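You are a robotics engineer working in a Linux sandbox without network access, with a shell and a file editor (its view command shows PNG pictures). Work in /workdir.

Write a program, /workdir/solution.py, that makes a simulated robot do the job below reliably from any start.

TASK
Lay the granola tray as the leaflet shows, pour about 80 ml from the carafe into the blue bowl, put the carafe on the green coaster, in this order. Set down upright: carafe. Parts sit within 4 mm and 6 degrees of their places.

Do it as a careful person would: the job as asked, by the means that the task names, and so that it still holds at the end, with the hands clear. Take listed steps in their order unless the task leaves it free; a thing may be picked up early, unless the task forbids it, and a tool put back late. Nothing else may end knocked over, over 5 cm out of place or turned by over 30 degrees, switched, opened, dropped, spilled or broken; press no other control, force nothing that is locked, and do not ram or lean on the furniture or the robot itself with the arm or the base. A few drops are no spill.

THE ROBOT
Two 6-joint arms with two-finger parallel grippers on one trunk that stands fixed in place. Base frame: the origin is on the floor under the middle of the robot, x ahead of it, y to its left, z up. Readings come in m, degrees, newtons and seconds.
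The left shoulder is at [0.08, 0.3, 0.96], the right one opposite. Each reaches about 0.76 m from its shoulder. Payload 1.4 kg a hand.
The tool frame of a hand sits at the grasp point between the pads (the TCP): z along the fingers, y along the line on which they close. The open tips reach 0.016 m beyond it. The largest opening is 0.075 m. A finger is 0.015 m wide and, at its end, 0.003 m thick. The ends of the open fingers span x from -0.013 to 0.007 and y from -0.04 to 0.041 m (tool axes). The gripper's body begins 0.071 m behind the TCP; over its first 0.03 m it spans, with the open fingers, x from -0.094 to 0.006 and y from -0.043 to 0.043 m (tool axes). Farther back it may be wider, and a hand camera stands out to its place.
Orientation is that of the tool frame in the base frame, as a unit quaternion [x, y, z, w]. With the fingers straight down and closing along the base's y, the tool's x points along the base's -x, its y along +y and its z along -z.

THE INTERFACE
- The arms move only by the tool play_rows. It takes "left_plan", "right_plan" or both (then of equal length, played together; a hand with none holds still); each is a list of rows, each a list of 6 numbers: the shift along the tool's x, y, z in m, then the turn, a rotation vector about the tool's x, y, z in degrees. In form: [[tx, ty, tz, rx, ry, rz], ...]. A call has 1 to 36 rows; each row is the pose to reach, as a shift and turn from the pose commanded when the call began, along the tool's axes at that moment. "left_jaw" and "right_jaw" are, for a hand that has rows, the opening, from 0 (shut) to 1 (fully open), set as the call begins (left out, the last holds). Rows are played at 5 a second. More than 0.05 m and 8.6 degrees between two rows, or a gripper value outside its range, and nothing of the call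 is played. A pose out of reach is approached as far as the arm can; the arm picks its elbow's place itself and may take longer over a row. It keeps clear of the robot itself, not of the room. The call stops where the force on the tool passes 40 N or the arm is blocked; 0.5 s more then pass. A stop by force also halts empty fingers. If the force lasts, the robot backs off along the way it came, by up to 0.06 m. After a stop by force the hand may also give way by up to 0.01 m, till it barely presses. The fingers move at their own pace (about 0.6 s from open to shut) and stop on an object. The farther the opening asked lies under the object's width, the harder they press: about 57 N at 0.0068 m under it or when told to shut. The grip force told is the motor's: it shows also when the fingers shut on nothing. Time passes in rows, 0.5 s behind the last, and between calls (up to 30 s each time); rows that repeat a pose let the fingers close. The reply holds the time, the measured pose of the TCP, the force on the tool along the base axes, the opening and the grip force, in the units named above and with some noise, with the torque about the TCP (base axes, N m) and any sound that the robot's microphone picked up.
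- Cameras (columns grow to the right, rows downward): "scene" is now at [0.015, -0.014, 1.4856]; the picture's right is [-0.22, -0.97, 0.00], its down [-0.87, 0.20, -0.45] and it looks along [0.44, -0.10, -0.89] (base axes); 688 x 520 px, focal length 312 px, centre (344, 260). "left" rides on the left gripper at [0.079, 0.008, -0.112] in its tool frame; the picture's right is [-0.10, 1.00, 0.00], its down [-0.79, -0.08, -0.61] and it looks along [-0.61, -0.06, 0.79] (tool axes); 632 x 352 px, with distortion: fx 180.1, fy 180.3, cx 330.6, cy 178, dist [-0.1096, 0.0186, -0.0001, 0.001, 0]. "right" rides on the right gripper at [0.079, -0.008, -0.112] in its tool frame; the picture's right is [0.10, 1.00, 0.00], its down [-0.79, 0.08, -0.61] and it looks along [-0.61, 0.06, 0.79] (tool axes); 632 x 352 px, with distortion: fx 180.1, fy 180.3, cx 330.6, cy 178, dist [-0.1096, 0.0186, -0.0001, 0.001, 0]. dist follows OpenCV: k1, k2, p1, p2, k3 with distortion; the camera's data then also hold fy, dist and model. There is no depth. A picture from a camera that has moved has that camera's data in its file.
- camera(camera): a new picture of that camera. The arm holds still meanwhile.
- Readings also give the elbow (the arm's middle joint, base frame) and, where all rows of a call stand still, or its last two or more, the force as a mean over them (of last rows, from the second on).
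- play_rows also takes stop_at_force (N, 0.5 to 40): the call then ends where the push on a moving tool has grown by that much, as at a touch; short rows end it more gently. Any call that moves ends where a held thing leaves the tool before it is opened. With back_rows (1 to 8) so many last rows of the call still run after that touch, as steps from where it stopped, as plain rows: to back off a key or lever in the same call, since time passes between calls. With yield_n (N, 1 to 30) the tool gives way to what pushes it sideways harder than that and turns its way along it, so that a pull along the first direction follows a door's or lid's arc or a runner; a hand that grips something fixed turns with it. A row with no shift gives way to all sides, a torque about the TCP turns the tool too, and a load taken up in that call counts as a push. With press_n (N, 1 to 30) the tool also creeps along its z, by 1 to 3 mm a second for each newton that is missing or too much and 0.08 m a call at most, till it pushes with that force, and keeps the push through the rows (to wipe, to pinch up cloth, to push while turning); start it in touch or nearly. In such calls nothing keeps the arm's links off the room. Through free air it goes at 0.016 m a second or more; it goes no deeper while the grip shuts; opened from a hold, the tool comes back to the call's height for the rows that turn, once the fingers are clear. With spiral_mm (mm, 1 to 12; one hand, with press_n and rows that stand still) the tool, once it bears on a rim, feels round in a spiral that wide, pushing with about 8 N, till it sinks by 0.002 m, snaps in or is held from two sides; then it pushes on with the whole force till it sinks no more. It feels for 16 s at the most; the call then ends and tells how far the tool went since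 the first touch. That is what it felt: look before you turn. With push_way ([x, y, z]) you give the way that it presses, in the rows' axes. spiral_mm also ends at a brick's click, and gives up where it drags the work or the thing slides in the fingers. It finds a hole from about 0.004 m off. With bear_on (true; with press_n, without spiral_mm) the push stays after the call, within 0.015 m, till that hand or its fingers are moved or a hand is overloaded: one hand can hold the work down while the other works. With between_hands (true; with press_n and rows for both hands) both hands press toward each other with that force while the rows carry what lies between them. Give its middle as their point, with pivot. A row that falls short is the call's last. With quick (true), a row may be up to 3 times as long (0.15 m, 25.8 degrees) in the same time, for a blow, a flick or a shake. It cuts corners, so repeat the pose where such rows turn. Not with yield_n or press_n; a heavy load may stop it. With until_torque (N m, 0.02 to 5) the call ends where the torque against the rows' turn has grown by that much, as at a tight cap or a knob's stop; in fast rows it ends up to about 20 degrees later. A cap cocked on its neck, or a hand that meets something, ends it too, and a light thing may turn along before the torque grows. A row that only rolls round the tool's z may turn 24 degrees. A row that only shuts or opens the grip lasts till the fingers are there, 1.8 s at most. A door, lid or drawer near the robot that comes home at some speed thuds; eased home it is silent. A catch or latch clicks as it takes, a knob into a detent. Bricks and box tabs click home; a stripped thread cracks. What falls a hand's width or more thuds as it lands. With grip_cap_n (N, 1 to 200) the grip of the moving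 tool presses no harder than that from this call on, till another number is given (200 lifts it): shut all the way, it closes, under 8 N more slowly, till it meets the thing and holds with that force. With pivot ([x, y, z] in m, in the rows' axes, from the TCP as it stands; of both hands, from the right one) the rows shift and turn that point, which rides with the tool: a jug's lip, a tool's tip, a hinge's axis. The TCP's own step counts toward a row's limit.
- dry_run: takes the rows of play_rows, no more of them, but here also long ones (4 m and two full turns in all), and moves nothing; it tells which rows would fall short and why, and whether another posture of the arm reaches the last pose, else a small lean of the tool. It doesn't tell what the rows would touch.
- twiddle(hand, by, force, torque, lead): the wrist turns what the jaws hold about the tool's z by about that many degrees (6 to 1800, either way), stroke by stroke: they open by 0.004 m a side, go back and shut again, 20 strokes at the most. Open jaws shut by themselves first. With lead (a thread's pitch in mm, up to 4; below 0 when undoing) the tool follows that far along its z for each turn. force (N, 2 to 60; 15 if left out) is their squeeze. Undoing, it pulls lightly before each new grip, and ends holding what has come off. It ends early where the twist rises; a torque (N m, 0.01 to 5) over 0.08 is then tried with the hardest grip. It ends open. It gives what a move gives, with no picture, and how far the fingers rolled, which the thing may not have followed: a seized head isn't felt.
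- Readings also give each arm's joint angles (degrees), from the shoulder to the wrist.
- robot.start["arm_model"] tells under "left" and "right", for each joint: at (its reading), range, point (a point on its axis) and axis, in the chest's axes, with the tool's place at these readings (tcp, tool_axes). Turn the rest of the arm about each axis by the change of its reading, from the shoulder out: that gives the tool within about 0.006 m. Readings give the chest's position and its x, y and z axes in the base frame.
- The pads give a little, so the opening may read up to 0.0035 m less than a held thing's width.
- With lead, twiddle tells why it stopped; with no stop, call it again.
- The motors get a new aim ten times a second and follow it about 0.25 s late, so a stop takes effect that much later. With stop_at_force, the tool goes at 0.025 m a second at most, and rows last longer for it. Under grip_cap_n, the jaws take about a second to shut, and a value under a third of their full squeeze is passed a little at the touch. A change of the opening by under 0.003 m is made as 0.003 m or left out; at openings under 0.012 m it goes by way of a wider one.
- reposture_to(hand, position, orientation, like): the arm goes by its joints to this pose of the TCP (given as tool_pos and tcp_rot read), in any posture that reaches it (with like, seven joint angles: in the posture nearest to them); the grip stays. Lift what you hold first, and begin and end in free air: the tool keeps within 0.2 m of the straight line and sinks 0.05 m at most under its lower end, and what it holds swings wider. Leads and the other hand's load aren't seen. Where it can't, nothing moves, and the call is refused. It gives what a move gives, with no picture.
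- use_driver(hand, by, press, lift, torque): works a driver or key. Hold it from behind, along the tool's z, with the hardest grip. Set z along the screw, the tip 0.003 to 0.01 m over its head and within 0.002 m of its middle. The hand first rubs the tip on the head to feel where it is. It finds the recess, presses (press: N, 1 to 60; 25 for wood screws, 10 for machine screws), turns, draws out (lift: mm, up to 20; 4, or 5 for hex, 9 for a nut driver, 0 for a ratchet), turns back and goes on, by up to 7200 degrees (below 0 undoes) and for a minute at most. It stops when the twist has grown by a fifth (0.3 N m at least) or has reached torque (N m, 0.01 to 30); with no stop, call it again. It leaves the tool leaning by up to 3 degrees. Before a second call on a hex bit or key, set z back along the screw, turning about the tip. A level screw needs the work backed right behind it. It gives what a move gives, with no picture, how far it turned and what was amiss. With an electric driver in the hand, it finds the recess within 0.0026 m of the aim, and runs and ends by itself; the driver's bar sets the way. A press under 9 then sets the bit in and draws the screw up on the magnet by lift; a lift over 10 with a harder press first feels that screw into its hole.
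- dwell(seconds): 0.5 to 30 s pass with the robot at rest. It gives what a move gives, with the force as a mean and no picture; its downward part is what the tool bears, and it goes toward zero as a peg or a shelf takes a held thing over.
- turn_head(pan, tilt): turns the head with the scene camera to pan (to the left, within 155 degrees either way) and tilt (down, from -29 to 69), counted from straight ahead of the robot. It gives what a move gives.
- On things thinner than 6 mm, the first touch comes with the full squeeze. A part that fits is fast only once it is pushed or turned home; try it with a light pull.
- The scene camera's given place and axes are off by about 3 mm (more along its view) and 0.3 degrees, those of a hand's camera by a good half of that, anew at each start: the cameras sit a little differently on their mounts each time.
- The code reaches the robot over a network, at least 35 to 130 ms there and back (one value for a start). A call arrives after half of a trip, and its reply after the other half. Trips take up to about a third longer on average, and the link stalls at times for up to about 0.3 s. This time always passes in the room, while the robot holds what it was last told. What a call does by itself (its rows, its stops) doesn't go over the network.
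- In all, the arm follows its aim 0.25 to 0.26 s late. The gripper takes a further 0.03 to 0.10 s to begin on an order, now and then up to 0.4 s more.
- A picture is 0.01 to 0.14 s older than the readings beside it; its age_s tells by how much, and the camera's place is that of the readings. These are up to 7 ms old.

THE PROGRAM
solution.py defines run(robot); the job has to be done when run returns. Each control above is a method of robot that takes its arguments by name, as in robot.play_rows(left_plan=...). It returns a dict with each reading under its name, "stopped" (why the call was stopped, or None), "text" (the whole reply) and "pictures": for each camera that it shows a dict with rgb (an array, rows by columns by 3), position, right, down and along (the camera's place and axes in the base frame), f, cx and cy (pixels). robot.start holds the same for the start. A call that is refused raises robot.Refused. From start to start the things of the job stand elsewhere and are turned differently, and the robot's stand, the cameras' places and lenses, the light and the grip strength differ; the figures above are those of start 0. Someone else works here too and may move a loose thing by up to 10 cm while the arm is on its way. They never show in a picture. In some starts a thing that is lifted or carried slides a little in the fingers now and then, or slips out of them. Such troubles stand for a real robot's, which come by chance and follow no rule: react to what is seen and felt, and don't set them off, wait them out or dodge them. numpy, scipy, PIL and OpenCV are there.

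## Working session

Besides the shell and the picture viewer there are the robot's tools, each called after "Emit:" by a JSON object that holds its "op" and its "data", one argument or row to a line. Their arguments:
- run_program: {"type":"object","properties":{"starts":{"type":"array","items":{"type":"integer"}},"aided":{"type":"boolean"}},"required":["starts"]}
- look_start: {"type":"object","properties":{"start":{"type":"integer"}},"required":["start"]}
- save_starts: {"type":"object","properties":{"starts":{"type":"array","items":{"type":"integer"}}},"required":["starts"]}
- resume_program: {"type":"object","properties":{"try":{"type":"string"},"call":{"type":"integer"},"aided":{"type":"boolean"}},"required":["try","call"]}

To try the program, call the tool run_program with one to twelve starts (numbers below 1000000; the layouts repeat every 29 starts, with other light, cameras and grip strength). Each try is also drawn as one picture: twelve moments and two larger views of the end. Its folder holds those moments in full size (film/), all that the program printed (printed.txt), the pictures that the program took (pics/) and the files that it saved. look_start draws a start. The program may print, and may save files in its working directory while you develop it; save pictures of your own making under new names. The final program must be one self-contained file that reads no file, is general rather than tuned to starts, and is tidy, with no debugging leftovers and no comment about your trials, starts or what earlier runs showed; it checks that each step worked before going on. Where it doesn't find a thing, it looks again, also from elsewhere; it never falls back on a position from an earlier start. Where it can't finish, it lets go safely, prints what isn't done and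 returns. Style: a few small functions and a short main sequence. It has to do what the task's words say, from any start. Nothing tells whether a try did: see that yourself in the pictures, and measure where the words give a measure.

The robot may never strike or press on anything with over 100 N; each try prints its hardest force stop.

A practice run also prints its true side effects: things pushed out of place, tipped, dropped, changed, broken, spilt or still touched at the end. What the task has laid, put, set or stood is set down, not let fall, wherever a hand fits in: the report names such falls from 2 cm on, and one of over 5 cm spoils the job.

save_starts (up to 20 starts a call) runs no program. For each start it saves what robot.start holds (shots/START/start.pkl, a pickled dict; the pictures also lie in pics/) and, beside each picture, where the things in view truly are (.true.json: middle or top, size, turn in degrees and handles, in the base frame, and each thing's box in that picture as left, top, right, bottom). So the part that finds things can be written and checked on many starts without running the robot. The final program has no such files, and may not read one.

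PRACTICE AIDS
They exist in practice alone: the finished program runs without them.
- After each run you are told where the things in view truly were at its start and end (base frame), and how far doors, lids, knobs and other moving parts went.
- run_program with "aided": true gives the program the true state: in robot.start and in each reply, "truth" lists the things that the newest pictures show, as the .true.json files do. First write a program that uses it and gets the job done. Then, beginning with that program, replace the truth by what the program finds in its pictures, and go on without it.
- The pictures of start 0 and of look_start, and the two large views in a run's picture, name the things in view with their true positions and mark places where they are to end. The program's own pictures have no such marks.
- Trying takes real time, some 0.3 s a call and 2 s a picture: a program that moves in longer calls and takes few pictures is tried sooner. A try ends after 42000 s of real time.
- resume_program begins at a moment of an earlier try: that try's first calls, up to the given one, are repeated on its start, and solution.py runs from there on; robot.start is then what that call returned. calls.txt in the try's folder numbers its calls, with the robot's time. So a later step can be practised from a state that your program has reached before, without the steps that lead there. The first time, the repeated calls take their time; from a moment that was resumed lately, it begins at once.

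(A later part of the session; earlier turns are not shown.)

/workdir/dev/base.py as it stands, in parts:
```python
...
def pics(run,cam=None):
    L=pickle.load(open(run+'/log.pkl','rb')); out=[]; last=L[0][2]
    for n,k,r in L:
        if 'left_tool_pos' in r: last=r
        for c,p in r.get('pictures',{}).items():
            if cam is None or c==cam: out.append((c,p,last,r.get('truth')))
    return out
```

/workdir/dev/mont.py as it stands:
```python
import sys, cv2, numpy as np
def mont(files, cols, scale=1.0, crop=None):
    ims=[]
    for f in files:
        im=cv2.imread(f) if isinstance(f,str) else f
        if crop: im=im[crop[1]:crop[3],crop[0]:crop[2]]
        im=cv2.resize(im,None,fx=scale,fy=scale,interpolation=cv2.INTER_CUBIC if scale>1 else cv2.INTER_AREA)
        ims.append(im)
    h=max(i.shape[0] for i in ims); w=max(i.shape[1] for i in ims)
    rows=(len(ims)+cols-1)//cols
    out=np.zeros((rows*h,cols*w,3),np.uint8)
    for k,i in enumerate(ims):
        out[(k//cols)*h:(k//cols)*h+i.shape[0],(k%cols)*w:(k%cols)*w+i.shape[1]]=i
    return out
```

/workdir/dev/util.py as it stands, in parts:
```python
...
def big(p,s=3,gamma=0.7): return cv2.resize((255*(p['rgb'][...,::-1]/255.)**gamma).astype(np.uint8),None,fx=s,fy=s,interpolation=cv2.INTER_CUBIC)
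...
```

Emit:
{"op": "run_program", "data": {
  "starts": [0,1,3,6,9,11,14,18],
  "aided": true
}}

```text
start 0: the program ran to its end; ended at 73 s after 42 calls; force stops 0; side effects: none; picture: runs/009_start0/film.png
truly, at the start (base frame, m): blue bowl middle [0.607, 0.191, 0.768], turned -94.0 degrees; breakfast spoon middle [0.5, -0.549, 0.754], turned -19.0 degrees; syrup pot middle [0.472, -0.417, 0.766], turned -109.0 degrees; large granola cluster middle [0.48, 0.314, 0.755], turned -94.0 degrees; large granola cluster middle [0.456, 0.246, 0.755], turned -44.0 degrees; large granola cluster middle [0.471, 0.175, 0.755], turned 6.0 degrees; bamboo granola tray middle [0.506, -0.115, 0.75], turned -104.0 degrees; carafe middle [0.614, -0.451, 0.8], turned -109.0 degrees; green coaster top [0.467, -0.002, 0.752], turned 76.0 degrees; breakfast parts tray middle [0.55, 0.24, 0.745], turned -94.0 degrees; breakfast fittings tray middle [0.525, -0.478, 0.745], turned -109.0 degrees
truly, at the end (base frame, m): blue bowl middle [0.607, 0.191, 0.768], turned -94.0 degrees; breakfast spoon middle [0.5, -0.549, 0.754], turned -19.0 degrees; syrup pot middle [0.472, -0.417, 0.766], turned -109.0 degrees; large granola cluster middle [0.528, 0.278, 0.755], turned -99.0 degrees; large granola cluster middle [0.456, 0.246, 0.755], turned -44.0 degrees; large granola cluster middle [0.471, 0.175, 0.755], turned 6.0 degrees; bamboo granola tray middle [0.506, -0.115, 0.75], turned -104.0 degrees; carafe middle [0.614, -0.451, 0.8], turned -109.0 degrees; green coaster top [0.467, -0.002, 0.752], turned 76.0 degrees

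start 1: the program ran to its end; ended at 71 s after 41 calls; force stops 0; side effects: none; picture: runs/009_start1/film.png
truly, at the start (base frame, m): blue bowl middle [0.458, 0.287, 0.768], turned -79.0 degrees; breakfast spoon middle [0.332, -0.368, 0.754], turned -171.0 degrees; syrup pot middle [0.419, -0.47, 0.766], turned 99.0 degrees; large granola cluster middle [0.304, 0.375, 0.755], turned -79.0 degrees; large granola cluster middle [0.298, 0.302, 0.755], turned -29.0 degrees; large granola cluster middle [0.331, 0.238, 0.755], turned 21.0 degrees; bamboo granola tray middle [0.346, -0.048, 0.75], turned -91.0 degrees; carafe middle [0.278, -0.508, 0.8], turned 99.0 degrees; green coaster top [0.282, 0.053, 0.752], turned 89.0 degrees; breakfast parts tray middle [0.391, 0.32, 0.745], turned -79.0 degrees; breakfast fittings tray middle [0.344, -0.442, 0.745], turned 99.0 degrees; breakfast leaflet middle [0.684, -0.045, 0.873], turned -92.0 degrees
truly, at the end (base frame, m): blue bowl middle [0.458, 0.287, 0.768], turned -79.0 degrees; breakfast spoon middle [0.332, -0.368, 0.754], turned -171.0 degrees; syrup pot middle [0.419, -0.47, 0.766], turned 99.0 degrees; large granola cluster middle [0.304, 0.375, 0.755], turned -79.0 degrees; large granola cluster middle [0.298, 0.302, 0.755], turned -29.0 degrees; large granola cluster middle [0.331, 0.238, 0.755], turned 21.0 degrees; bamboo granola tray middle [0.346, -0.048, 0.75], turned -91.0 degrees; carafe middle [0.278, -0.508, 0.8], turned 99.0 degrees; green coaster top [0.282, 0.053, 0.752], turned 89.0 degrees; breakfast fittings tray middle [0.344, -0.442, 0.745], turned 99.0 degrees; breakfast parts tray middle [0.391, 0.32, 0.745], turned -79.0 degrees

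start 3: the program ran to its end; ended at 73 s after 42 calls; force stops 0; side effects: none; picture: runs/009_start3/film.png
truly, at the start (base frame, m): blue bowl middle [0.545, 0.39, 0.768], turned -88.0 degrees; breakfast spoon middle [0.573, -0.227, 0.754], turned 177.0 degrees; syrup pot middle [0.638, -0.345, 0.766], turned 87.0 degrees; large granola cluster middle [0.407, 0.499, 0.755], turned -88.0 degrees; large granola cluster middle [0.389, 0.429, 0.755], turned -38.0 degrees; large granola cluster middle [0.412, 0.36, 0.755], turned 12.0 degrees; bamboo granola tray middle [0.517, 0.118, 0.75], turned -97.0 degrees; carafe middle [0.492, -0.353, 0.8], turned 87.0 degrees; green coaster top [0.465, 0.225, 0.752], turned 83.0 degrees; breakfast parts tray middle [0.484, 0.433, 0.745], turned -88.0 degrees; breakfast fittings tray middle [0.57, -0.302, 0.745], turned 87.0 degrees; breakfast leaflet middle [0.779, 0.095, 0.873], turned -92.0 degrees
truly, at the end (base frame, m): blue bowl middle [0.545, 0.39, 0.768], turned -88.0 degrees; breakfast spoon middle [0.573, -0.227, 0.754], turned 177.0 degrees; syrup pot middle [0.638, -0.345, 0.766], turned 87.0 degrees; large granola cluster middle [0.407, 0.499, 0.755], turned -88.0 degrees; large granola cluster middle [0.389, 0.429, 0.755], turned -38.0 degrees; large granola cluster middle [0.412, 0.36, 0.755], turned 12.0 degrees; bamboo granola tray middle [0.517, 0.118, 0.75], turned -97.0 degrees; carafe middle [0.492, -0.353, 0.8], turned 87.0 degrees; green coaster top [0.465, 0.225, 0.752], turned 83.0 degrees

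start 6: the program ran to its end; ended at 74 s after 41 calls; force stops 0; side effects: none; picture: runs/009_start6/film.png
truly, at the start (base frame, m): blue bowl middle [0.565, 0.262, 0.768], turned -87.0 degrees; breakfast spoon middle [0.511, -0.468, 0.754], turned -2.0 degrees; syrup pot middle [0.445, -0.35, 0.766], turned -92.0 degrees; large granola cluster middle [0.424, 0.369, 0.755], turned -87.0 degrees; large granola cluster middle [0.409, 0.298, 0.755], turned -37.0 degrees; large granola cluster middle [0.432, 0.23, 0.755], turned 13.0 degrees; bamboo granola tray middle [0.479, -0.061, 0.75], turned 171.0 degrees; carafe middle [0.591, -0.34, 0.8], turned -92.0 degrees; green coaster top [0.587, -0.012, 0.752], turned -9.0 degrees; breakfast parts tray middle [0.503, 0.304, 0.745], turned -87.0 degrees; breakfast fittings tray middle [0.514, -0.393, 0.745], turned -92.0 degrees
truly, at the end (base frame, m): blue bowl middle [0.565, 0.262, 0.768], turned -87.0 degrees; breakfast spoon middle [0.511, -0.468, 0.754], turned -2.0 degrees; syrup pot middle [0.445, -0.35, 0.766], turned -92.0 degrees; large granola cluster middle [0.424, 0.369, 0.755], turned -87.0 degrees; large granola cluster middle [0.409, 0.298, 0.755], turned -37.0 degrees; large granola cluster middle [0.432, 0.23, 0.755], turned 13.0 degrees; bamboo granola tray middle [0.479, -0.061, 0.75], turned 171.0 degrees; carafe middle [0.591, -0.34, 0.8], turned -92.0 degrees; green coaster top [0.587, -0.012, 0.752], turned -9.0 degrees

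start 9: the program ran to its end; ended at 69 s after 41 calls; force stops 0; side effects: none; picture: runs/009_start9/film.png
truly, at the start (base frame, m): blue bowl middle [0.455, 0.19, 0.768], turned -90.0 degrees; breakfast spoon middle [0.302, -0.492, 0.754], turned -90.0 degrees; syrup pot middle [0.417, -0.422, 0.766], turned 180.0 degrees; large granola cluster middle [0.32, 0.304, 0.755], turned -90.0 degrees; large granola cluster middle [0.301, 0.235, 0.755], turned -40.0 degrees; large granola cluster middle [0.321, 0.165, 0.755], turned 10.0 degrees; bamboo granola tray middle [0.403, -0.115, 0.75], turned -99.0 degrees; carafe middle [0.431, -0.567, 0.8], turned 180.0 degrees; green coaster top [0.355, -0.006, 0.752], turned 81.0 degrees; breakfast parts tray middle [0.395, 0.235, 0.745], turned -90.0 degrees; breakfast fittings tray middle [0.377, -0.492, 0.745], turned 180.0 degrees; breakfast leaflet middle [0.666, -0.046, 0.873], turned -89.0 degrees
truly, at the end (base frame, m): blue bowl middle [0.455, 0.19, 0.768], turned -90.0 degrees; breakfast spoon middle [0.302, -0.492, 0.754], turned -90.0 degrees; syrup pot middle [0.417, -0.422, 0.766], turned 180.0 degrees; large granola cluster middle [0.32, 0.304, 0.755], turned -90.0 degrees; large granola cluster middle [0.301, 0.235, 0.755], turned -40.0 degrees; large granola cluster middle [0.321, 0.165, 0.755], turned 10.0 degrees; bamboo granola tray middle [0.403, -0.115, 0.75], turned -99.0 degrees; carafe middle [0.431, -0.567, 0.8], turned 180.0 degrees; green coaster top [0.355, -0.006, 0.752], turned 81.0 degrees; breakfast fittings tray middle [0.377, -0.492, 0.745], turned 180.0 degrees

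start 11: the program ran to its end; ended at 68 s after 42 calls; force stops 0; side effects: none; picture: runs/009_start11/film.png
truly, at the start (base frame, m): blue bowl middle [0.55, 0.213, 0.768], turned -88.0 degrees; breakfast spoon middle [0.597, -0.369, 0.754], turned 177.0 degrees; syrup pot middle [0.661, -0.487, 0.766], turned 87.0 degrees; large granola cluster middle [0.412, 0.324, 0.755], turned -88.0 degrees; large granola cluster middle [0.394, 0.254, 0.755], turned -38.0 degrees; large granola cluster middle [0.416, 0.185, 0.755], turned 12.0 degrees; bamboo granola tray middle [0.531, -0.102, 0.75], turned -87.0 degrees; carafe middle [0.516, -0.495, 0.8], turned 87.0 degrees; green coaster top [0.461, -0.006, 0.752], turned 93.0 degrees; breakfast parts tray middle [0.489, 0.257, 0.745], turned -88.0 degrees; breakfast fittings tray middle [0.593, -0.444, 0.745], turned 87.0 degrees
truly, at the end (base frame, m): blue bowl middle [0.55, 0.213, 0.768], turned -88.0 degrees; breakfast spoon middle [0.597, -0.369, 0.754], turned 177.0 degrees; syrup pot middle [0.661, -0.487, 0.766], turned 87.0 degrees; large granola cluster middle [0.412, 0.324, 0.755], turned -88.0 degrees; large granola cluster middle [0.394, 0.254, 0.755], turned -38.0 degrees; large granola cluster middle [0.416, 0.185, 0.755], turned 12.0 degrees; bamboo granola tray middle [0.531, -0.102, 0.75], turned -87.0 degrees; carafe middle [0.516, -0.495, 0.8], turned 87.0 degrees; green coaster top [0.461, -0.006, 0.752], turned 93.0 degrees

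start 14: the program ran to its end; ended at 73 s after 41 calls; force stops 0; side effects: none; picture: runs/009_start14/film.png
truly, at the start (base frame, m): blue bowl middle [0.506, 0.397, 0.768], turned -81.0 degrees; breakfast spoon middle [0.595, -0.343, 0.754], turned 84.0 degrees; syrup pot middle [0.474, -0.401, 0.766], turned -6.0 degrees; large granola cluster middle [0.356, 0.489, 0.755], turned -81.0 degrees; large granola cluster middle [0.347, 0.417, 0.755], turned -31.0 degrees; large granola cluster middle [0.377, 0.352, 0.755], turned 19.0 degrees; bamboo granola tray middle [0.444, 0.069, 0.75], turned 9.0 degrees; carafe middle [0.474, -0.255, 0.8], turned -6.0 degrees; green coaster top [0.356, -0.012, 0.752], turned -171.0 degrees; breakfast fittings tray middle [0.521, -0.335, 0.745], turned -6.0 degrees; breakfast parts tray middle [0.44, 0.432, 0.745], turned -81.0 degrees; breakfast leaflet middle [0.738, 0.1, 0.873], turned -87.0 degrees; granola bar middle [0.61, -0.67, 0.748], turned -87.0 degrees
truly, at the end (base frame, m): blue bowl middle [0.506, 0.397, 0.768], turned -81.0 degrees; breakfast spoon middle [0.595, -0.343, 0.754], turned 84.0 degrees; syrup pot middle [0.474, -0.401, 0.766], turned -6.0 degrees; large granola cluster middle [0.356, 0.489, 0.755], turned -81.0 degrees; large granola cluster middle [0.347, 0.417, 0.755], turned -31.0 degrees; large granola cluster middle [0.377, 0.352, 0.755], turned 19.0 degrees; bamboo granola tray middle [0.444, 0.069, 0.75], turned 9.0 degrees; carafe middle [0.474, -0.255, 0.8], turned -6.0 degrees; green coaster top [0.356, -0.012, 0.752], turned -171.0 degrees; breakfast parts tray middle [0.44, 0.432, 0.745], turned -81.0 degrees

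start 18: the program ran to its end; ended at 70 s after 41 calls; force stops 0; side effects: none; picture: runs/009_start18/film.png
truly, at the start (base frame, m): blue bowl middle [0.447, 0.301, 0.768], turned -93.0 degrees; breakfast spoon middle [0.548, -0.352, 0.754], turned 90.0 degrees; syrup pot middle [0.433, -0.423, 0.766], turned 0.0 degrees; large granola cluster middle [0.319, 0.423, 0.755], turned -93.0 degrees; large granola cluster middle [0.295, 0.355, 0.755], turned -43.0 degrees; large granola cluster middle [0.311, 0.284, 0.755], turned 7.0 degrees; bamboo granola tray middle [0.373, -0.019, 0.75], turned 90.0 degrees; carafe middle [0.417, -0.278, 0.8], turned 0.0 degrees; green coaster top [0.437, -0.119, 0.752], turned -90.0 degrees; breakfast parts tray middle [0.39, 0.35, 0.745], turned -93.0 degrees; breakfast fittings tray middle [0.473, -0.352, 0.745], turned 0.0 degrees; breakfast leaflet middle [0.676, 0.083, 0.873], turned -91.0 degrees
truly, at the end (base frame, m): blue bowl middle [0.447, 0.301, 0.768], turned -93.0 degrees; breakfast spoon middle [0.548, -0.352, 0.754], turned 90.0 degrees; syrup pot middle [0.433, -0.423, 0.766], turned 0.0 degrees; large granola cluster middle [0.319, 0.423, 0.755], turned -93.0 degrees; large granola cluster middle [0.295, 0.355, 0.755], turned -43.0 degrees; large granola cluster middle [0.311, 0.284, 0.755], turned 7.0 degrees; bamboo granola tray middle [0.373, -0.019, 0.75], turned 90.0 degrees; carafe middle [0.417, -0.278, 0.8], turned 0.0 degrees; green coaster top [0.437, -0.119, 0.752], turned -90.0 degrees; breakfast parts tray middle [0.39, 0.35, 0.745], turned -93.0 degrees; breakfast fittings tray middle [0.473, -0.352, 0.745], turned 0.0 degrees
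```

```bash
ls /workdir/runs
```

```text
003_start6
004_start0
005_start7
006_start2
006_start4
007_start10
008_start5
009_start0
009_start1
009_start11
009_start14
009_start18
009_start3
009_start6
009_start9
```

```bash
cd /workdir/dev; cat > t2.py <<'E'
from util import *
ims=[]
for s in (0,1,3,6,9,11,14,18):
    P=pics(f'/workdir/runs/009_start{s}')[3:]
    ims.append(big(P[0][1],1.4,1)[70:450,40:940])
cv2.imwrite('a.png',mont(ims,2,1))
E
python t2.py
```

```text
(no output)
```

View /workdir/dev/a.png

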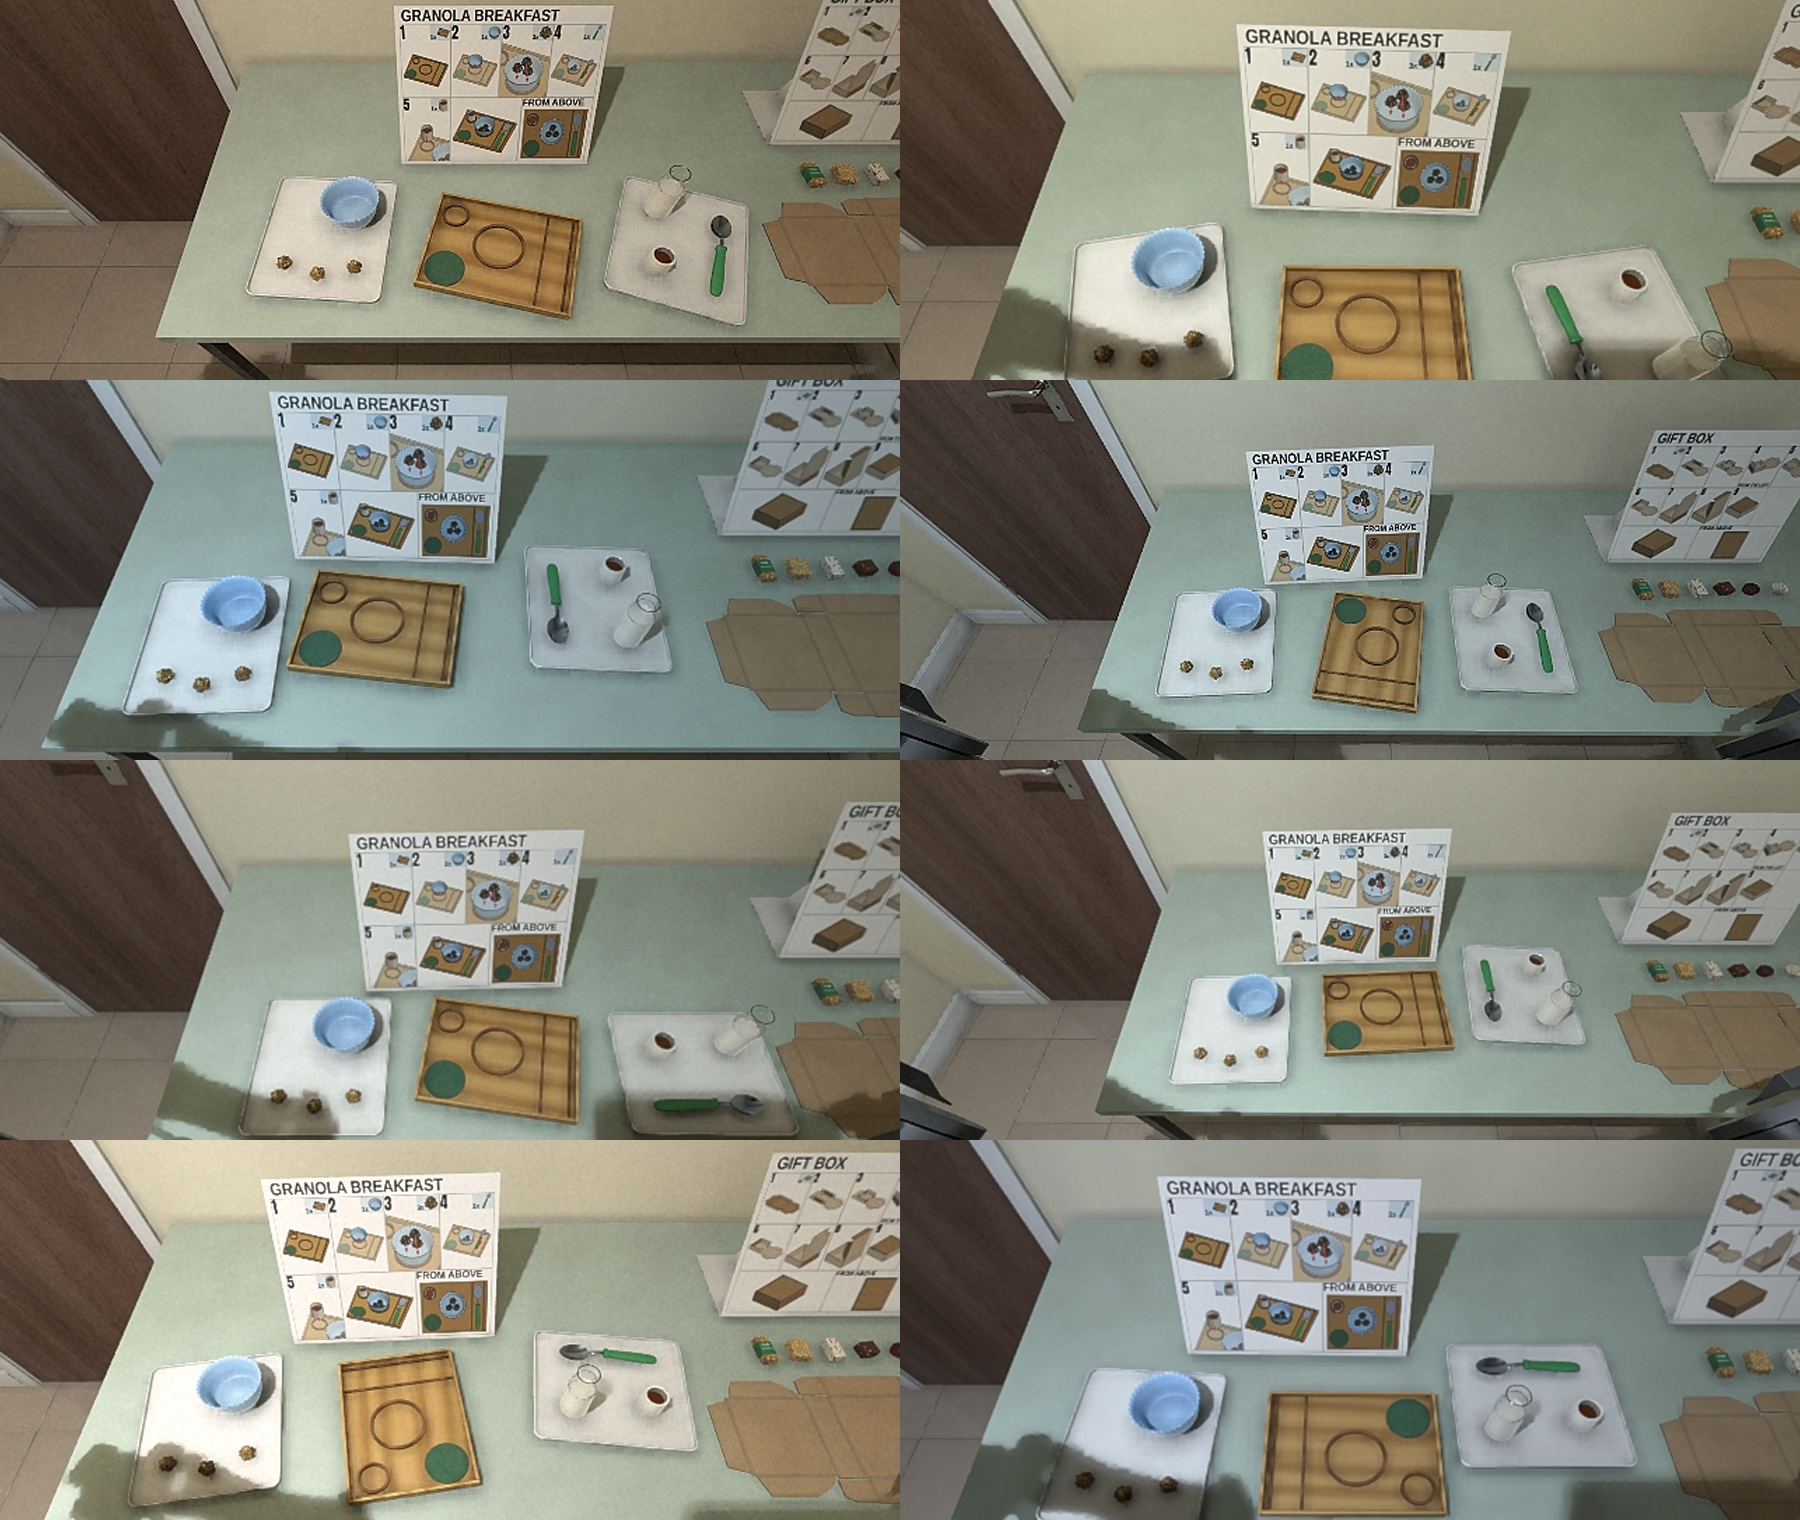

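```bash
cd /workdir/dev; cat > t2.py <<'E'
from util import *
ims=[]
for s in (0,3,9,14):
    P=pics(f'/workdir/runs/009_start{s}')[3:]
    for i in (2,4,6,7,8): ims.append(big(P[i][1],1,1)[:230,150:510])
cv2.imwrite('a.png',mont(ims,5,1))
E
python t2.py
```

```text
(no output)
```

View /workdir/dev/a.png

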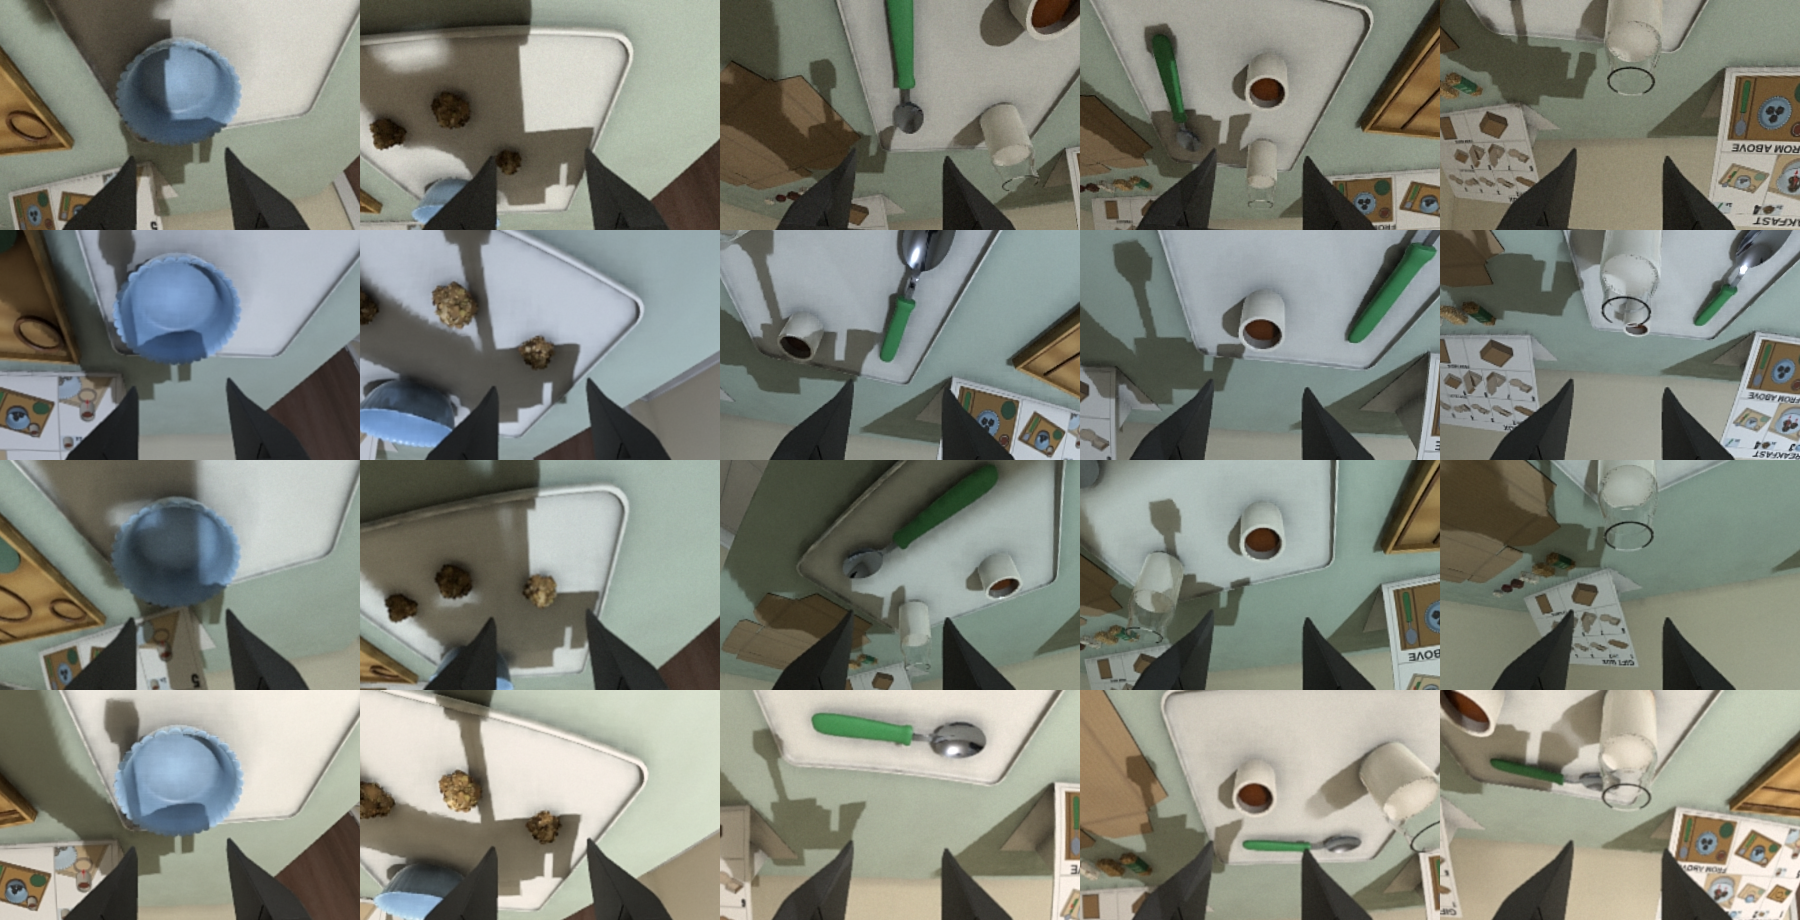

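```bash
mkdir -p /workdir/dev/parts; cd /workdir/dev/parts; cat > 10_geometry.py <<'E'
"""Lays the granola tray, pours 80 ml into the bowl and sets the carafe on its coaster.

The scene camera finds the things. A Kalman filter lays their outlines on the edges in the
hand pictures, and so learns both where they are and how far the arms' readings are off.
Lengths are in metres, angles in radians, and a pose is a 4 x 4 matrix.
"""
import itertools
from dataclasses import dataclass

import cv2
import numpy as np
from numpy import degrees as deg, radians as rad
from numpy.linalg import inv, norm
from scipy.ndimage import gaussian_filter1d, uniform_filter1d
from scipy.spatial import ConvexHull
from scipy.spatial.transform import Rotation

MM = 0.001
X, Y, Z = range(3)


class Trouble(Exception):
    """A step did not work."""


# ---------------------------------------------------------------- poses and shapes

def spin(axis, angle):
    cos, sin = np.cos(angle), np.sin(angle)
    i, j = (axis + 1) % 3, (axis + 2) % 3
    T = np.tile(np.eye(4), np.shape(angle) + (1, 1))
    T[..., i, i], T[..., i, j], T[..., j, i], T[..., j, j] = cos, -sin, sin, cos
    return T


def shift(x=0.0, y=0.0, z=0.0):
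    offset = np.stack(np.broadcast_arrays(x, y, z), -1)
    T = np.tile(np.eye(4), offset.shape[:-1] + (1, 1))
    T[..., :3, 3] = offset
    return T


def pose(rotation, position):
    T = np.eye(4)
    T[:3, :3], T[:3, 3] = rotation.as_matrix(), position
    return T


def as_pose(twist):
    return pose(Rotation.from_rotvec(twist[3:]), twist[:3])


def as_twist(T):
    return np.r_[T[:3, 3], Rotation.from_matrix(T[:3, :3]).as_rotvec()]


def carry(T, points):
    return points @ np.swapaxes(T[..., :3, :3], -1, -2) + T[..., None, :3, 3]


def heading(T):
    return np.arctan2(T[1, 0], T[0, 0])


def slant(T):
    return np.arccos(np.clip(T[2, 2], -1, 1))


def levelled(T, height):
    return shift(T[0, 3], T[1, 3], height) @ spin(Z, heading(T))


def lathe(*profile, at=(0, 0), count=36):
    """Rings of points, from (radius, height) pairs in mm."""
    turn = np.linspace(0, 2 * np.pi, count, endpoint=False)
    return MM * np.vstack([np.c_[at[0] + r * np.cos(turn), at[1] + r * np.sin(turn), np.full(count, z)]
                           for r, z in profile])


def frame(half_x, half_y, z, at=(0, 0), count=12):
    """Points round a level rectangle, from sizes in mm."""
    corners = np.array([(-1, -1, 1), (1, -1, 1), (1, 1, 1), (-1, 1, 1)]) * (half_x, half_y, z) + (*at, 0)
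    return MM * np.linspace(corners, np.roll(corners, -1, 0), count, endpoint=False).reshape(-1, 3)


def block(*sections):
    """Corners of a convex piece, from sections (x from, x to, y from, y to, z) in mm."""
    return MM * np.array([(x, y, s[4]) for s in sections for x in s[:2] for y in s[2:4]])


# ---------------------------------------------------------------- the arms' build

UPPER_ARM, FOREARM, CRANK, WRIST, HAND, HAND_OFFSET = 0.264, 0.2522, rad(13.76), 0.0739, 0.1665, 0.0437
LOW, HIGH = rad([-100, -30, 28, -84, -84, -114]), rad([100, 112, 160, 84, 84, 114])
FRICTION_LAG = rad([0.33, 1.3, 1.05, 1.1, 0.65, 0.6])   # how far each joint trails its command
JOINT_SCATTER = rad([0.1, 0.2, 0.3, 0.22, 0.14, 0.2])   # how exactly a small step can be made
WIDEST = 0.075
FINGER = [block((-7, 7, 0, 3, 16), (-13, 7, 0, 5.5, 9), (-48, 7, 0, 17, -25)),
          block((-48, 7, 0, 17, -25), (-90, 7, 0, 26, -43), (-90, 7, 0, 26, -62))]
PALM = [block((-94, 7, -50, 50, -62), (-94, 7, -45, 45, -105)),
        block((-78, -10, -34, 34, -105), (-95, 10, -50, 50, -230)),
        block((-15, 102, -20, 20, -106), (-15, 102, -20, 20, -136))]


def forward(base, joints):
    swing, shoulder, elbow, pitch, yaw, roll = np.moveaxis(joints, -1, 0)
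    return (shift(*base) @ spin(Z, swing) @ shift(0.02) @ spin(Y, shoulder) @ shift(z=UPPER_ARM)
            @ spin(Y, elbow - CRANK) @ shift(z=FOREARM) @ spin(Y, pitch + CRANK) @ shift(z=WRIST)
            @ spin(X, yaw) @ spin(Z, roll) @ shift(HAND_OFFSET, 0, HAND))


def inverse(base, T):
    x, y, z = np.moveaxis((T @ [-HAND_OFFSET, 0, -HAND, 1])[..., :3] - base, -1, 0)
    swing = np.arctan2(y, x)
    R = spin(Z, -swing) @ T
    tip = np.arctan2(R[..., 0, 2], R[..., 2, 2]) % (2 * np.pi)
    out, up = np.hypot(x, y) - 0.02 - WRIST * np.sin(tip), z - WRIST * np.cos(tip)
    bend = np.arccos(np.clip((out**2 + up**2 - UPPER_ARM**2 - FOREARM**2) / (2 * UPPER_ARM * FOREARM), -1, 1))
    shoulder = np.arctan2(out, up) - np.arctan2(FOREARM * np.sin(bend), UPPER_ARM + FOREARM * np.cos(bend))
    return np.stack([swing, shoulder, bend + CRANK, tip - shoulder - bend - CRANK,
                     -np.arcsin(np.clip(R[..., 1, 2], -1, 1)), np.arctan2(R[..., 1, 0], R[..., 1, 1])], -1)


def slack(joints):
    return np.minimum(joints - LOW, HIGH - joints).min(-1)


def gripper(opening):
    """The hand as convex pieces in the tool frame."""
    return [(piece + (0, opening / 2, 0)) * (1, side, 1) for piece in FINGER for side in (1, -1)] + PALM


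def clearance(tools, pieces, points):
    """For each tool pose, how near the pieces that ride with it come to any of the points."""
    gaps = np.full(len(tools), 1.0)
    planes = [np.unique(ConvexHull(piece).equations.round(5), axis=0).astype(np.float32) for piece in pieces]
    for i, local in enumerate(carry(inv(tools), points).astype(np.float32)):
        local = local[norm(local - (0, 0, -0.06), axis=1) < 0.22]
        if len(local):
            gaps[i] = min((local @ plane[:, :3].T + plane[:, 3]).max(1).min() for plane in planes)
    return gaps


def grips(spots, leans, tilts=(0,), turns=(0,), bite=8):
    """Tool poses that close on a spot (mm) of a thing, this far (mm) beyond the grasp point."""
    return np.array([spin(Z, rad(turn)) @ shift(*np.multiply(spot, MM)) @ spin(X, rad(tilt))
                     @ spin(Y, rad(180 - lean)) @ shift(2 * MM, 0, -bite * MM)
                     for spot, lean, tilt, turn in itertools.product(spots, leans, tilts, turns)])


E
cd ..; cat > plan0.py <<'E'
exec(open('/workdir/dev/parts/10_geometry.py').read())
import json,glob
BASE={'L':np.array([0.06,0.3,0.96]),'R':np.array([0.06,-0.3,0.96])}
ROUND=spin(Z,rad(np.arange(0,360,10))); ONE=np.eye(4)[None]
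K={'bowl':(np.r_[grips([(0,52,30)],range(0,55,5),[-16],bite=0),grips([(0,-52,30)],range(0,55,5),[16],bite=0)],ROUND,(-6,12,0)),
 'cluster':(grips([(0,0,12)],range(10,45,5)),ROUND,(-6,32,0)),
 'spoon':(grips([(-15,0,12),(-60,0,10)],range(-10,50,5),(-10,0,10),(0,180)),ONE,(108,0,90)),
 'pot':(grips([(0,0,27)],range(5,55,5),bite=0),ROUND,(-108,68,0)),
 'carafe':(grips([(0,0,62)],range(40,65,5),bite=-8),ROUND,(-100,-65,0))}
def ok(b,T): return np.minimum(slack(inverse(b,T)),slack(inverse(b,shift(z=.06)@T)))
for s in range(29):
    tr=json.load(open(glob.glob(f'/workdir/shots/{s}/pics/*scene*.true.json')[0]))['things']
    get=lambda n:[shift(*t['centre'][:2],0.744)@spin(Z,rad(t['yaw'])) for t in tr if n in t['name'] and 'centre' in t]
    T=get('bamboo')[0]; line=''
    for n,(G,M,pl) in K.items():
        P=get(n)[0]; Q=T@shift(pl[0]*MM,pl[1]*MM,.006)@spin(Z,rad(pl[2])); line+=f' | {n}'
        for h,b in BASE.items():
            a=ok(b,P@M[:,None]@G).max(0); c=ok(b,Q@M[:,None]@G).max(0); m=np.minimum(a,c)
            good=np.where(m>0.02)[0]
            if h==('L' if n in('bowl','cluster') else 'R'):
                lean=deg(np.arccos(-G[:,2,2]))
                line+=f' {h} '+(f'{lean[good].min():3.0f} s{deg(m.max()):3.0f}' if len(good) else f'NO({deg(a.max()):.0f},{deg(c.max()):.0f})')
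            elif n in('spoon','pot','carafe'): line+=f' o{deg(c.max()):4.0f}'
    print(s,line)
E
python plan0.py
```

```text
0  | bowl L  16 s 59 | cluster L  40 s 20 | spoon o  34 R   0 s 54 | pot o  41 R  30 s 45 | carafe o  64 R  40 s 54
1  | bowl L  16 s 53 | cluster L  10 s 22 | spoon o  39 R NO(38,40) | pot o  55 R   5 s 50 | carafe o  34 R  40 s 29
2  | bowl L  16 s 60 | cluster L  30 s 35 | spoon o  25 R   0 s 33 | pot o  61 R  25 s 54 | carafe o  55 R  40 s 57
3  | bowl L  16 s 61 | cluster L  15 s 49 | spoon o  62 R NO(64,60) | pot o  64 R NO(59,-14) | carafe o  48 R  50 s 36
4  | bowl L  16 s 61 | cluster L  25 s 39 | spoon o -14 R   0 s 51 | pot o  63 R  20 s 40 | carafe o  53 R  40 s 49
5  | bowl L  16 s 54 | cluster L  40 s 19 | spoon o  15 R   0 s 60 | pot o  47 R  40 s 36 | carafe o  63 R  40 s 63
6  | bowl L  16 s 62 | cluster L  25 s 40 | spoon o  55 R NO(60,51) | pot o   7 R  15 s 45 | carafe o  58 R  40 s 56
7  | bowl L  16 s 54 | cluster L  15 s 22 | spoon o  34 R NO(52,44) | pot o  62 R   5 s 64 | carafe o  45 R  40 s 42
8  | bowl L  16 s 61 | cluster L  10 s 47 | spoon o  54 R NO(57,57) | pot o  63 R  45 s 28 | carafe o  46 R  40 s 47
9  | bowl L  16 s 54 | cluster L  20 s 22 | spoon o  34 R   0 s 38 | pot o  64 R   5 s 46 | carafe o  50 R  40 s 48
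10  | bowl L  16 s 59 | cluster L  20 s 33 | spoon o  44 R   0 s 44 | pot o  64 R  35 s 39 | carafe o  50 R  40 s 58
11  | bowl L  16 s 54 | cluster L  40 s 17 | spoon o -14 R NO(63,60) | pot o  51 R  40 s 42 | carafe o  63 R  40 s 60
12  | bowl L  16 s 60 | cluster L  20 s 33 | spoon o  53 R   0 s 19 | pot o  35 R   5 s 53 | carafe o  64 R  40 s 56
13  | bowl L  16 s 64 | cluster L  15 s 51 | spoon o  53 R   0 s 42 | pot o  47 R  35 s 45 | carafe o  63 R  45 s 29
14  | bowl L  16 s 57 | cluster L  10 s 44 | spoon o  53 R  36 s  8 | pot o  42 R   5 s 48 | carafe o  49 R  40 s 48
15  | bowl L  16 s 58 | cluster L  20 s 31 | spoon o  20 R   0 s 49 | pot o  64 R  25 s 38 | carafe o  48 R  40 s 53
16  | bowl L  16 s 60 | cluster L  10 s 48 | spoon o  52 R NO(49,-14) | pot o  46 R   5 s 54 | carafe o  56 R  40 s 49
17  | bowl L  16 s 59 | cluster L  30 s 34 | spoon o  29 R   0 s 49 | pot o  61 R  45 s 27 | carafe o  54 R  40 s 56
18  | bowl L  16 s 53 | cluster L  10 s 29 | spoon o  47 R   0 s 32 | pot o  49 R   5 s 35 | carafe o  58 R  40 s 40
19  | bowl L  16 s 62 | cluster L  10 s 47 | spoon o  54 R NO(62,-14) | pot o  54 R   5 s 53 | carafe o  55 R  40 s 44
20  | bowl L  16 s 58 | cluster L  25 s 33 | spoon o -14 R   0 s 46 | pot o  63 R   5 s 38 | carafe o  51 R  40 s 44
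21  | bowl L  16 s 63 | cluster L  20 s 41 | spoon o  47 R   0 s 28 | pot o  64 R  40 s 38 | carafe o  48 R  40 s 57
22  | bowl L  16 s 51 | cluster L  10 s 35 | spoon o  38 R   5 s 45 | pot o  30 R  15 s 26 | carafe o  34 R  40 s 44
23  | bowl L  16 s 57 | cluster L  10 s 41 | spoon o  42 R   0 s 40 | pot o  61 R   5 s 58 | carafe o  64 R  40 s 37
24  | bowl L  16 s 61 | cluster L  10 s 50 | spoon o  52 R   0 s 54 | pot o  62 R  40 s 33 | carafe o  41 R  40 s 53
25  | bowl L  16 s 56 | cluster L  30 s 28 | spoon o  33 R   0 s 42 | pot o  59 R  15 s 51 | carafe o  56 R  40 s 48
26  | bowl L  16 s 59 | cluster L  10 s 39 | spoon o  48 R   0 s 26 | pot o  55 R  35 s 33 | carafe o  37 R  40 s 30
27  | bowl L  16 s 56 | cluster L  10 s 41 | spoon o  54 R   0 s 21 | pot o  54 R  40 s 31 | carafe o  30 R  40 s 26
28  | bowl L  16 s 60 | cluster L  35 s 31 | spoon o -14 R   0 s 47 | pot o  63 R  30 s 53 | carafe o  58 R  40 s 50
```

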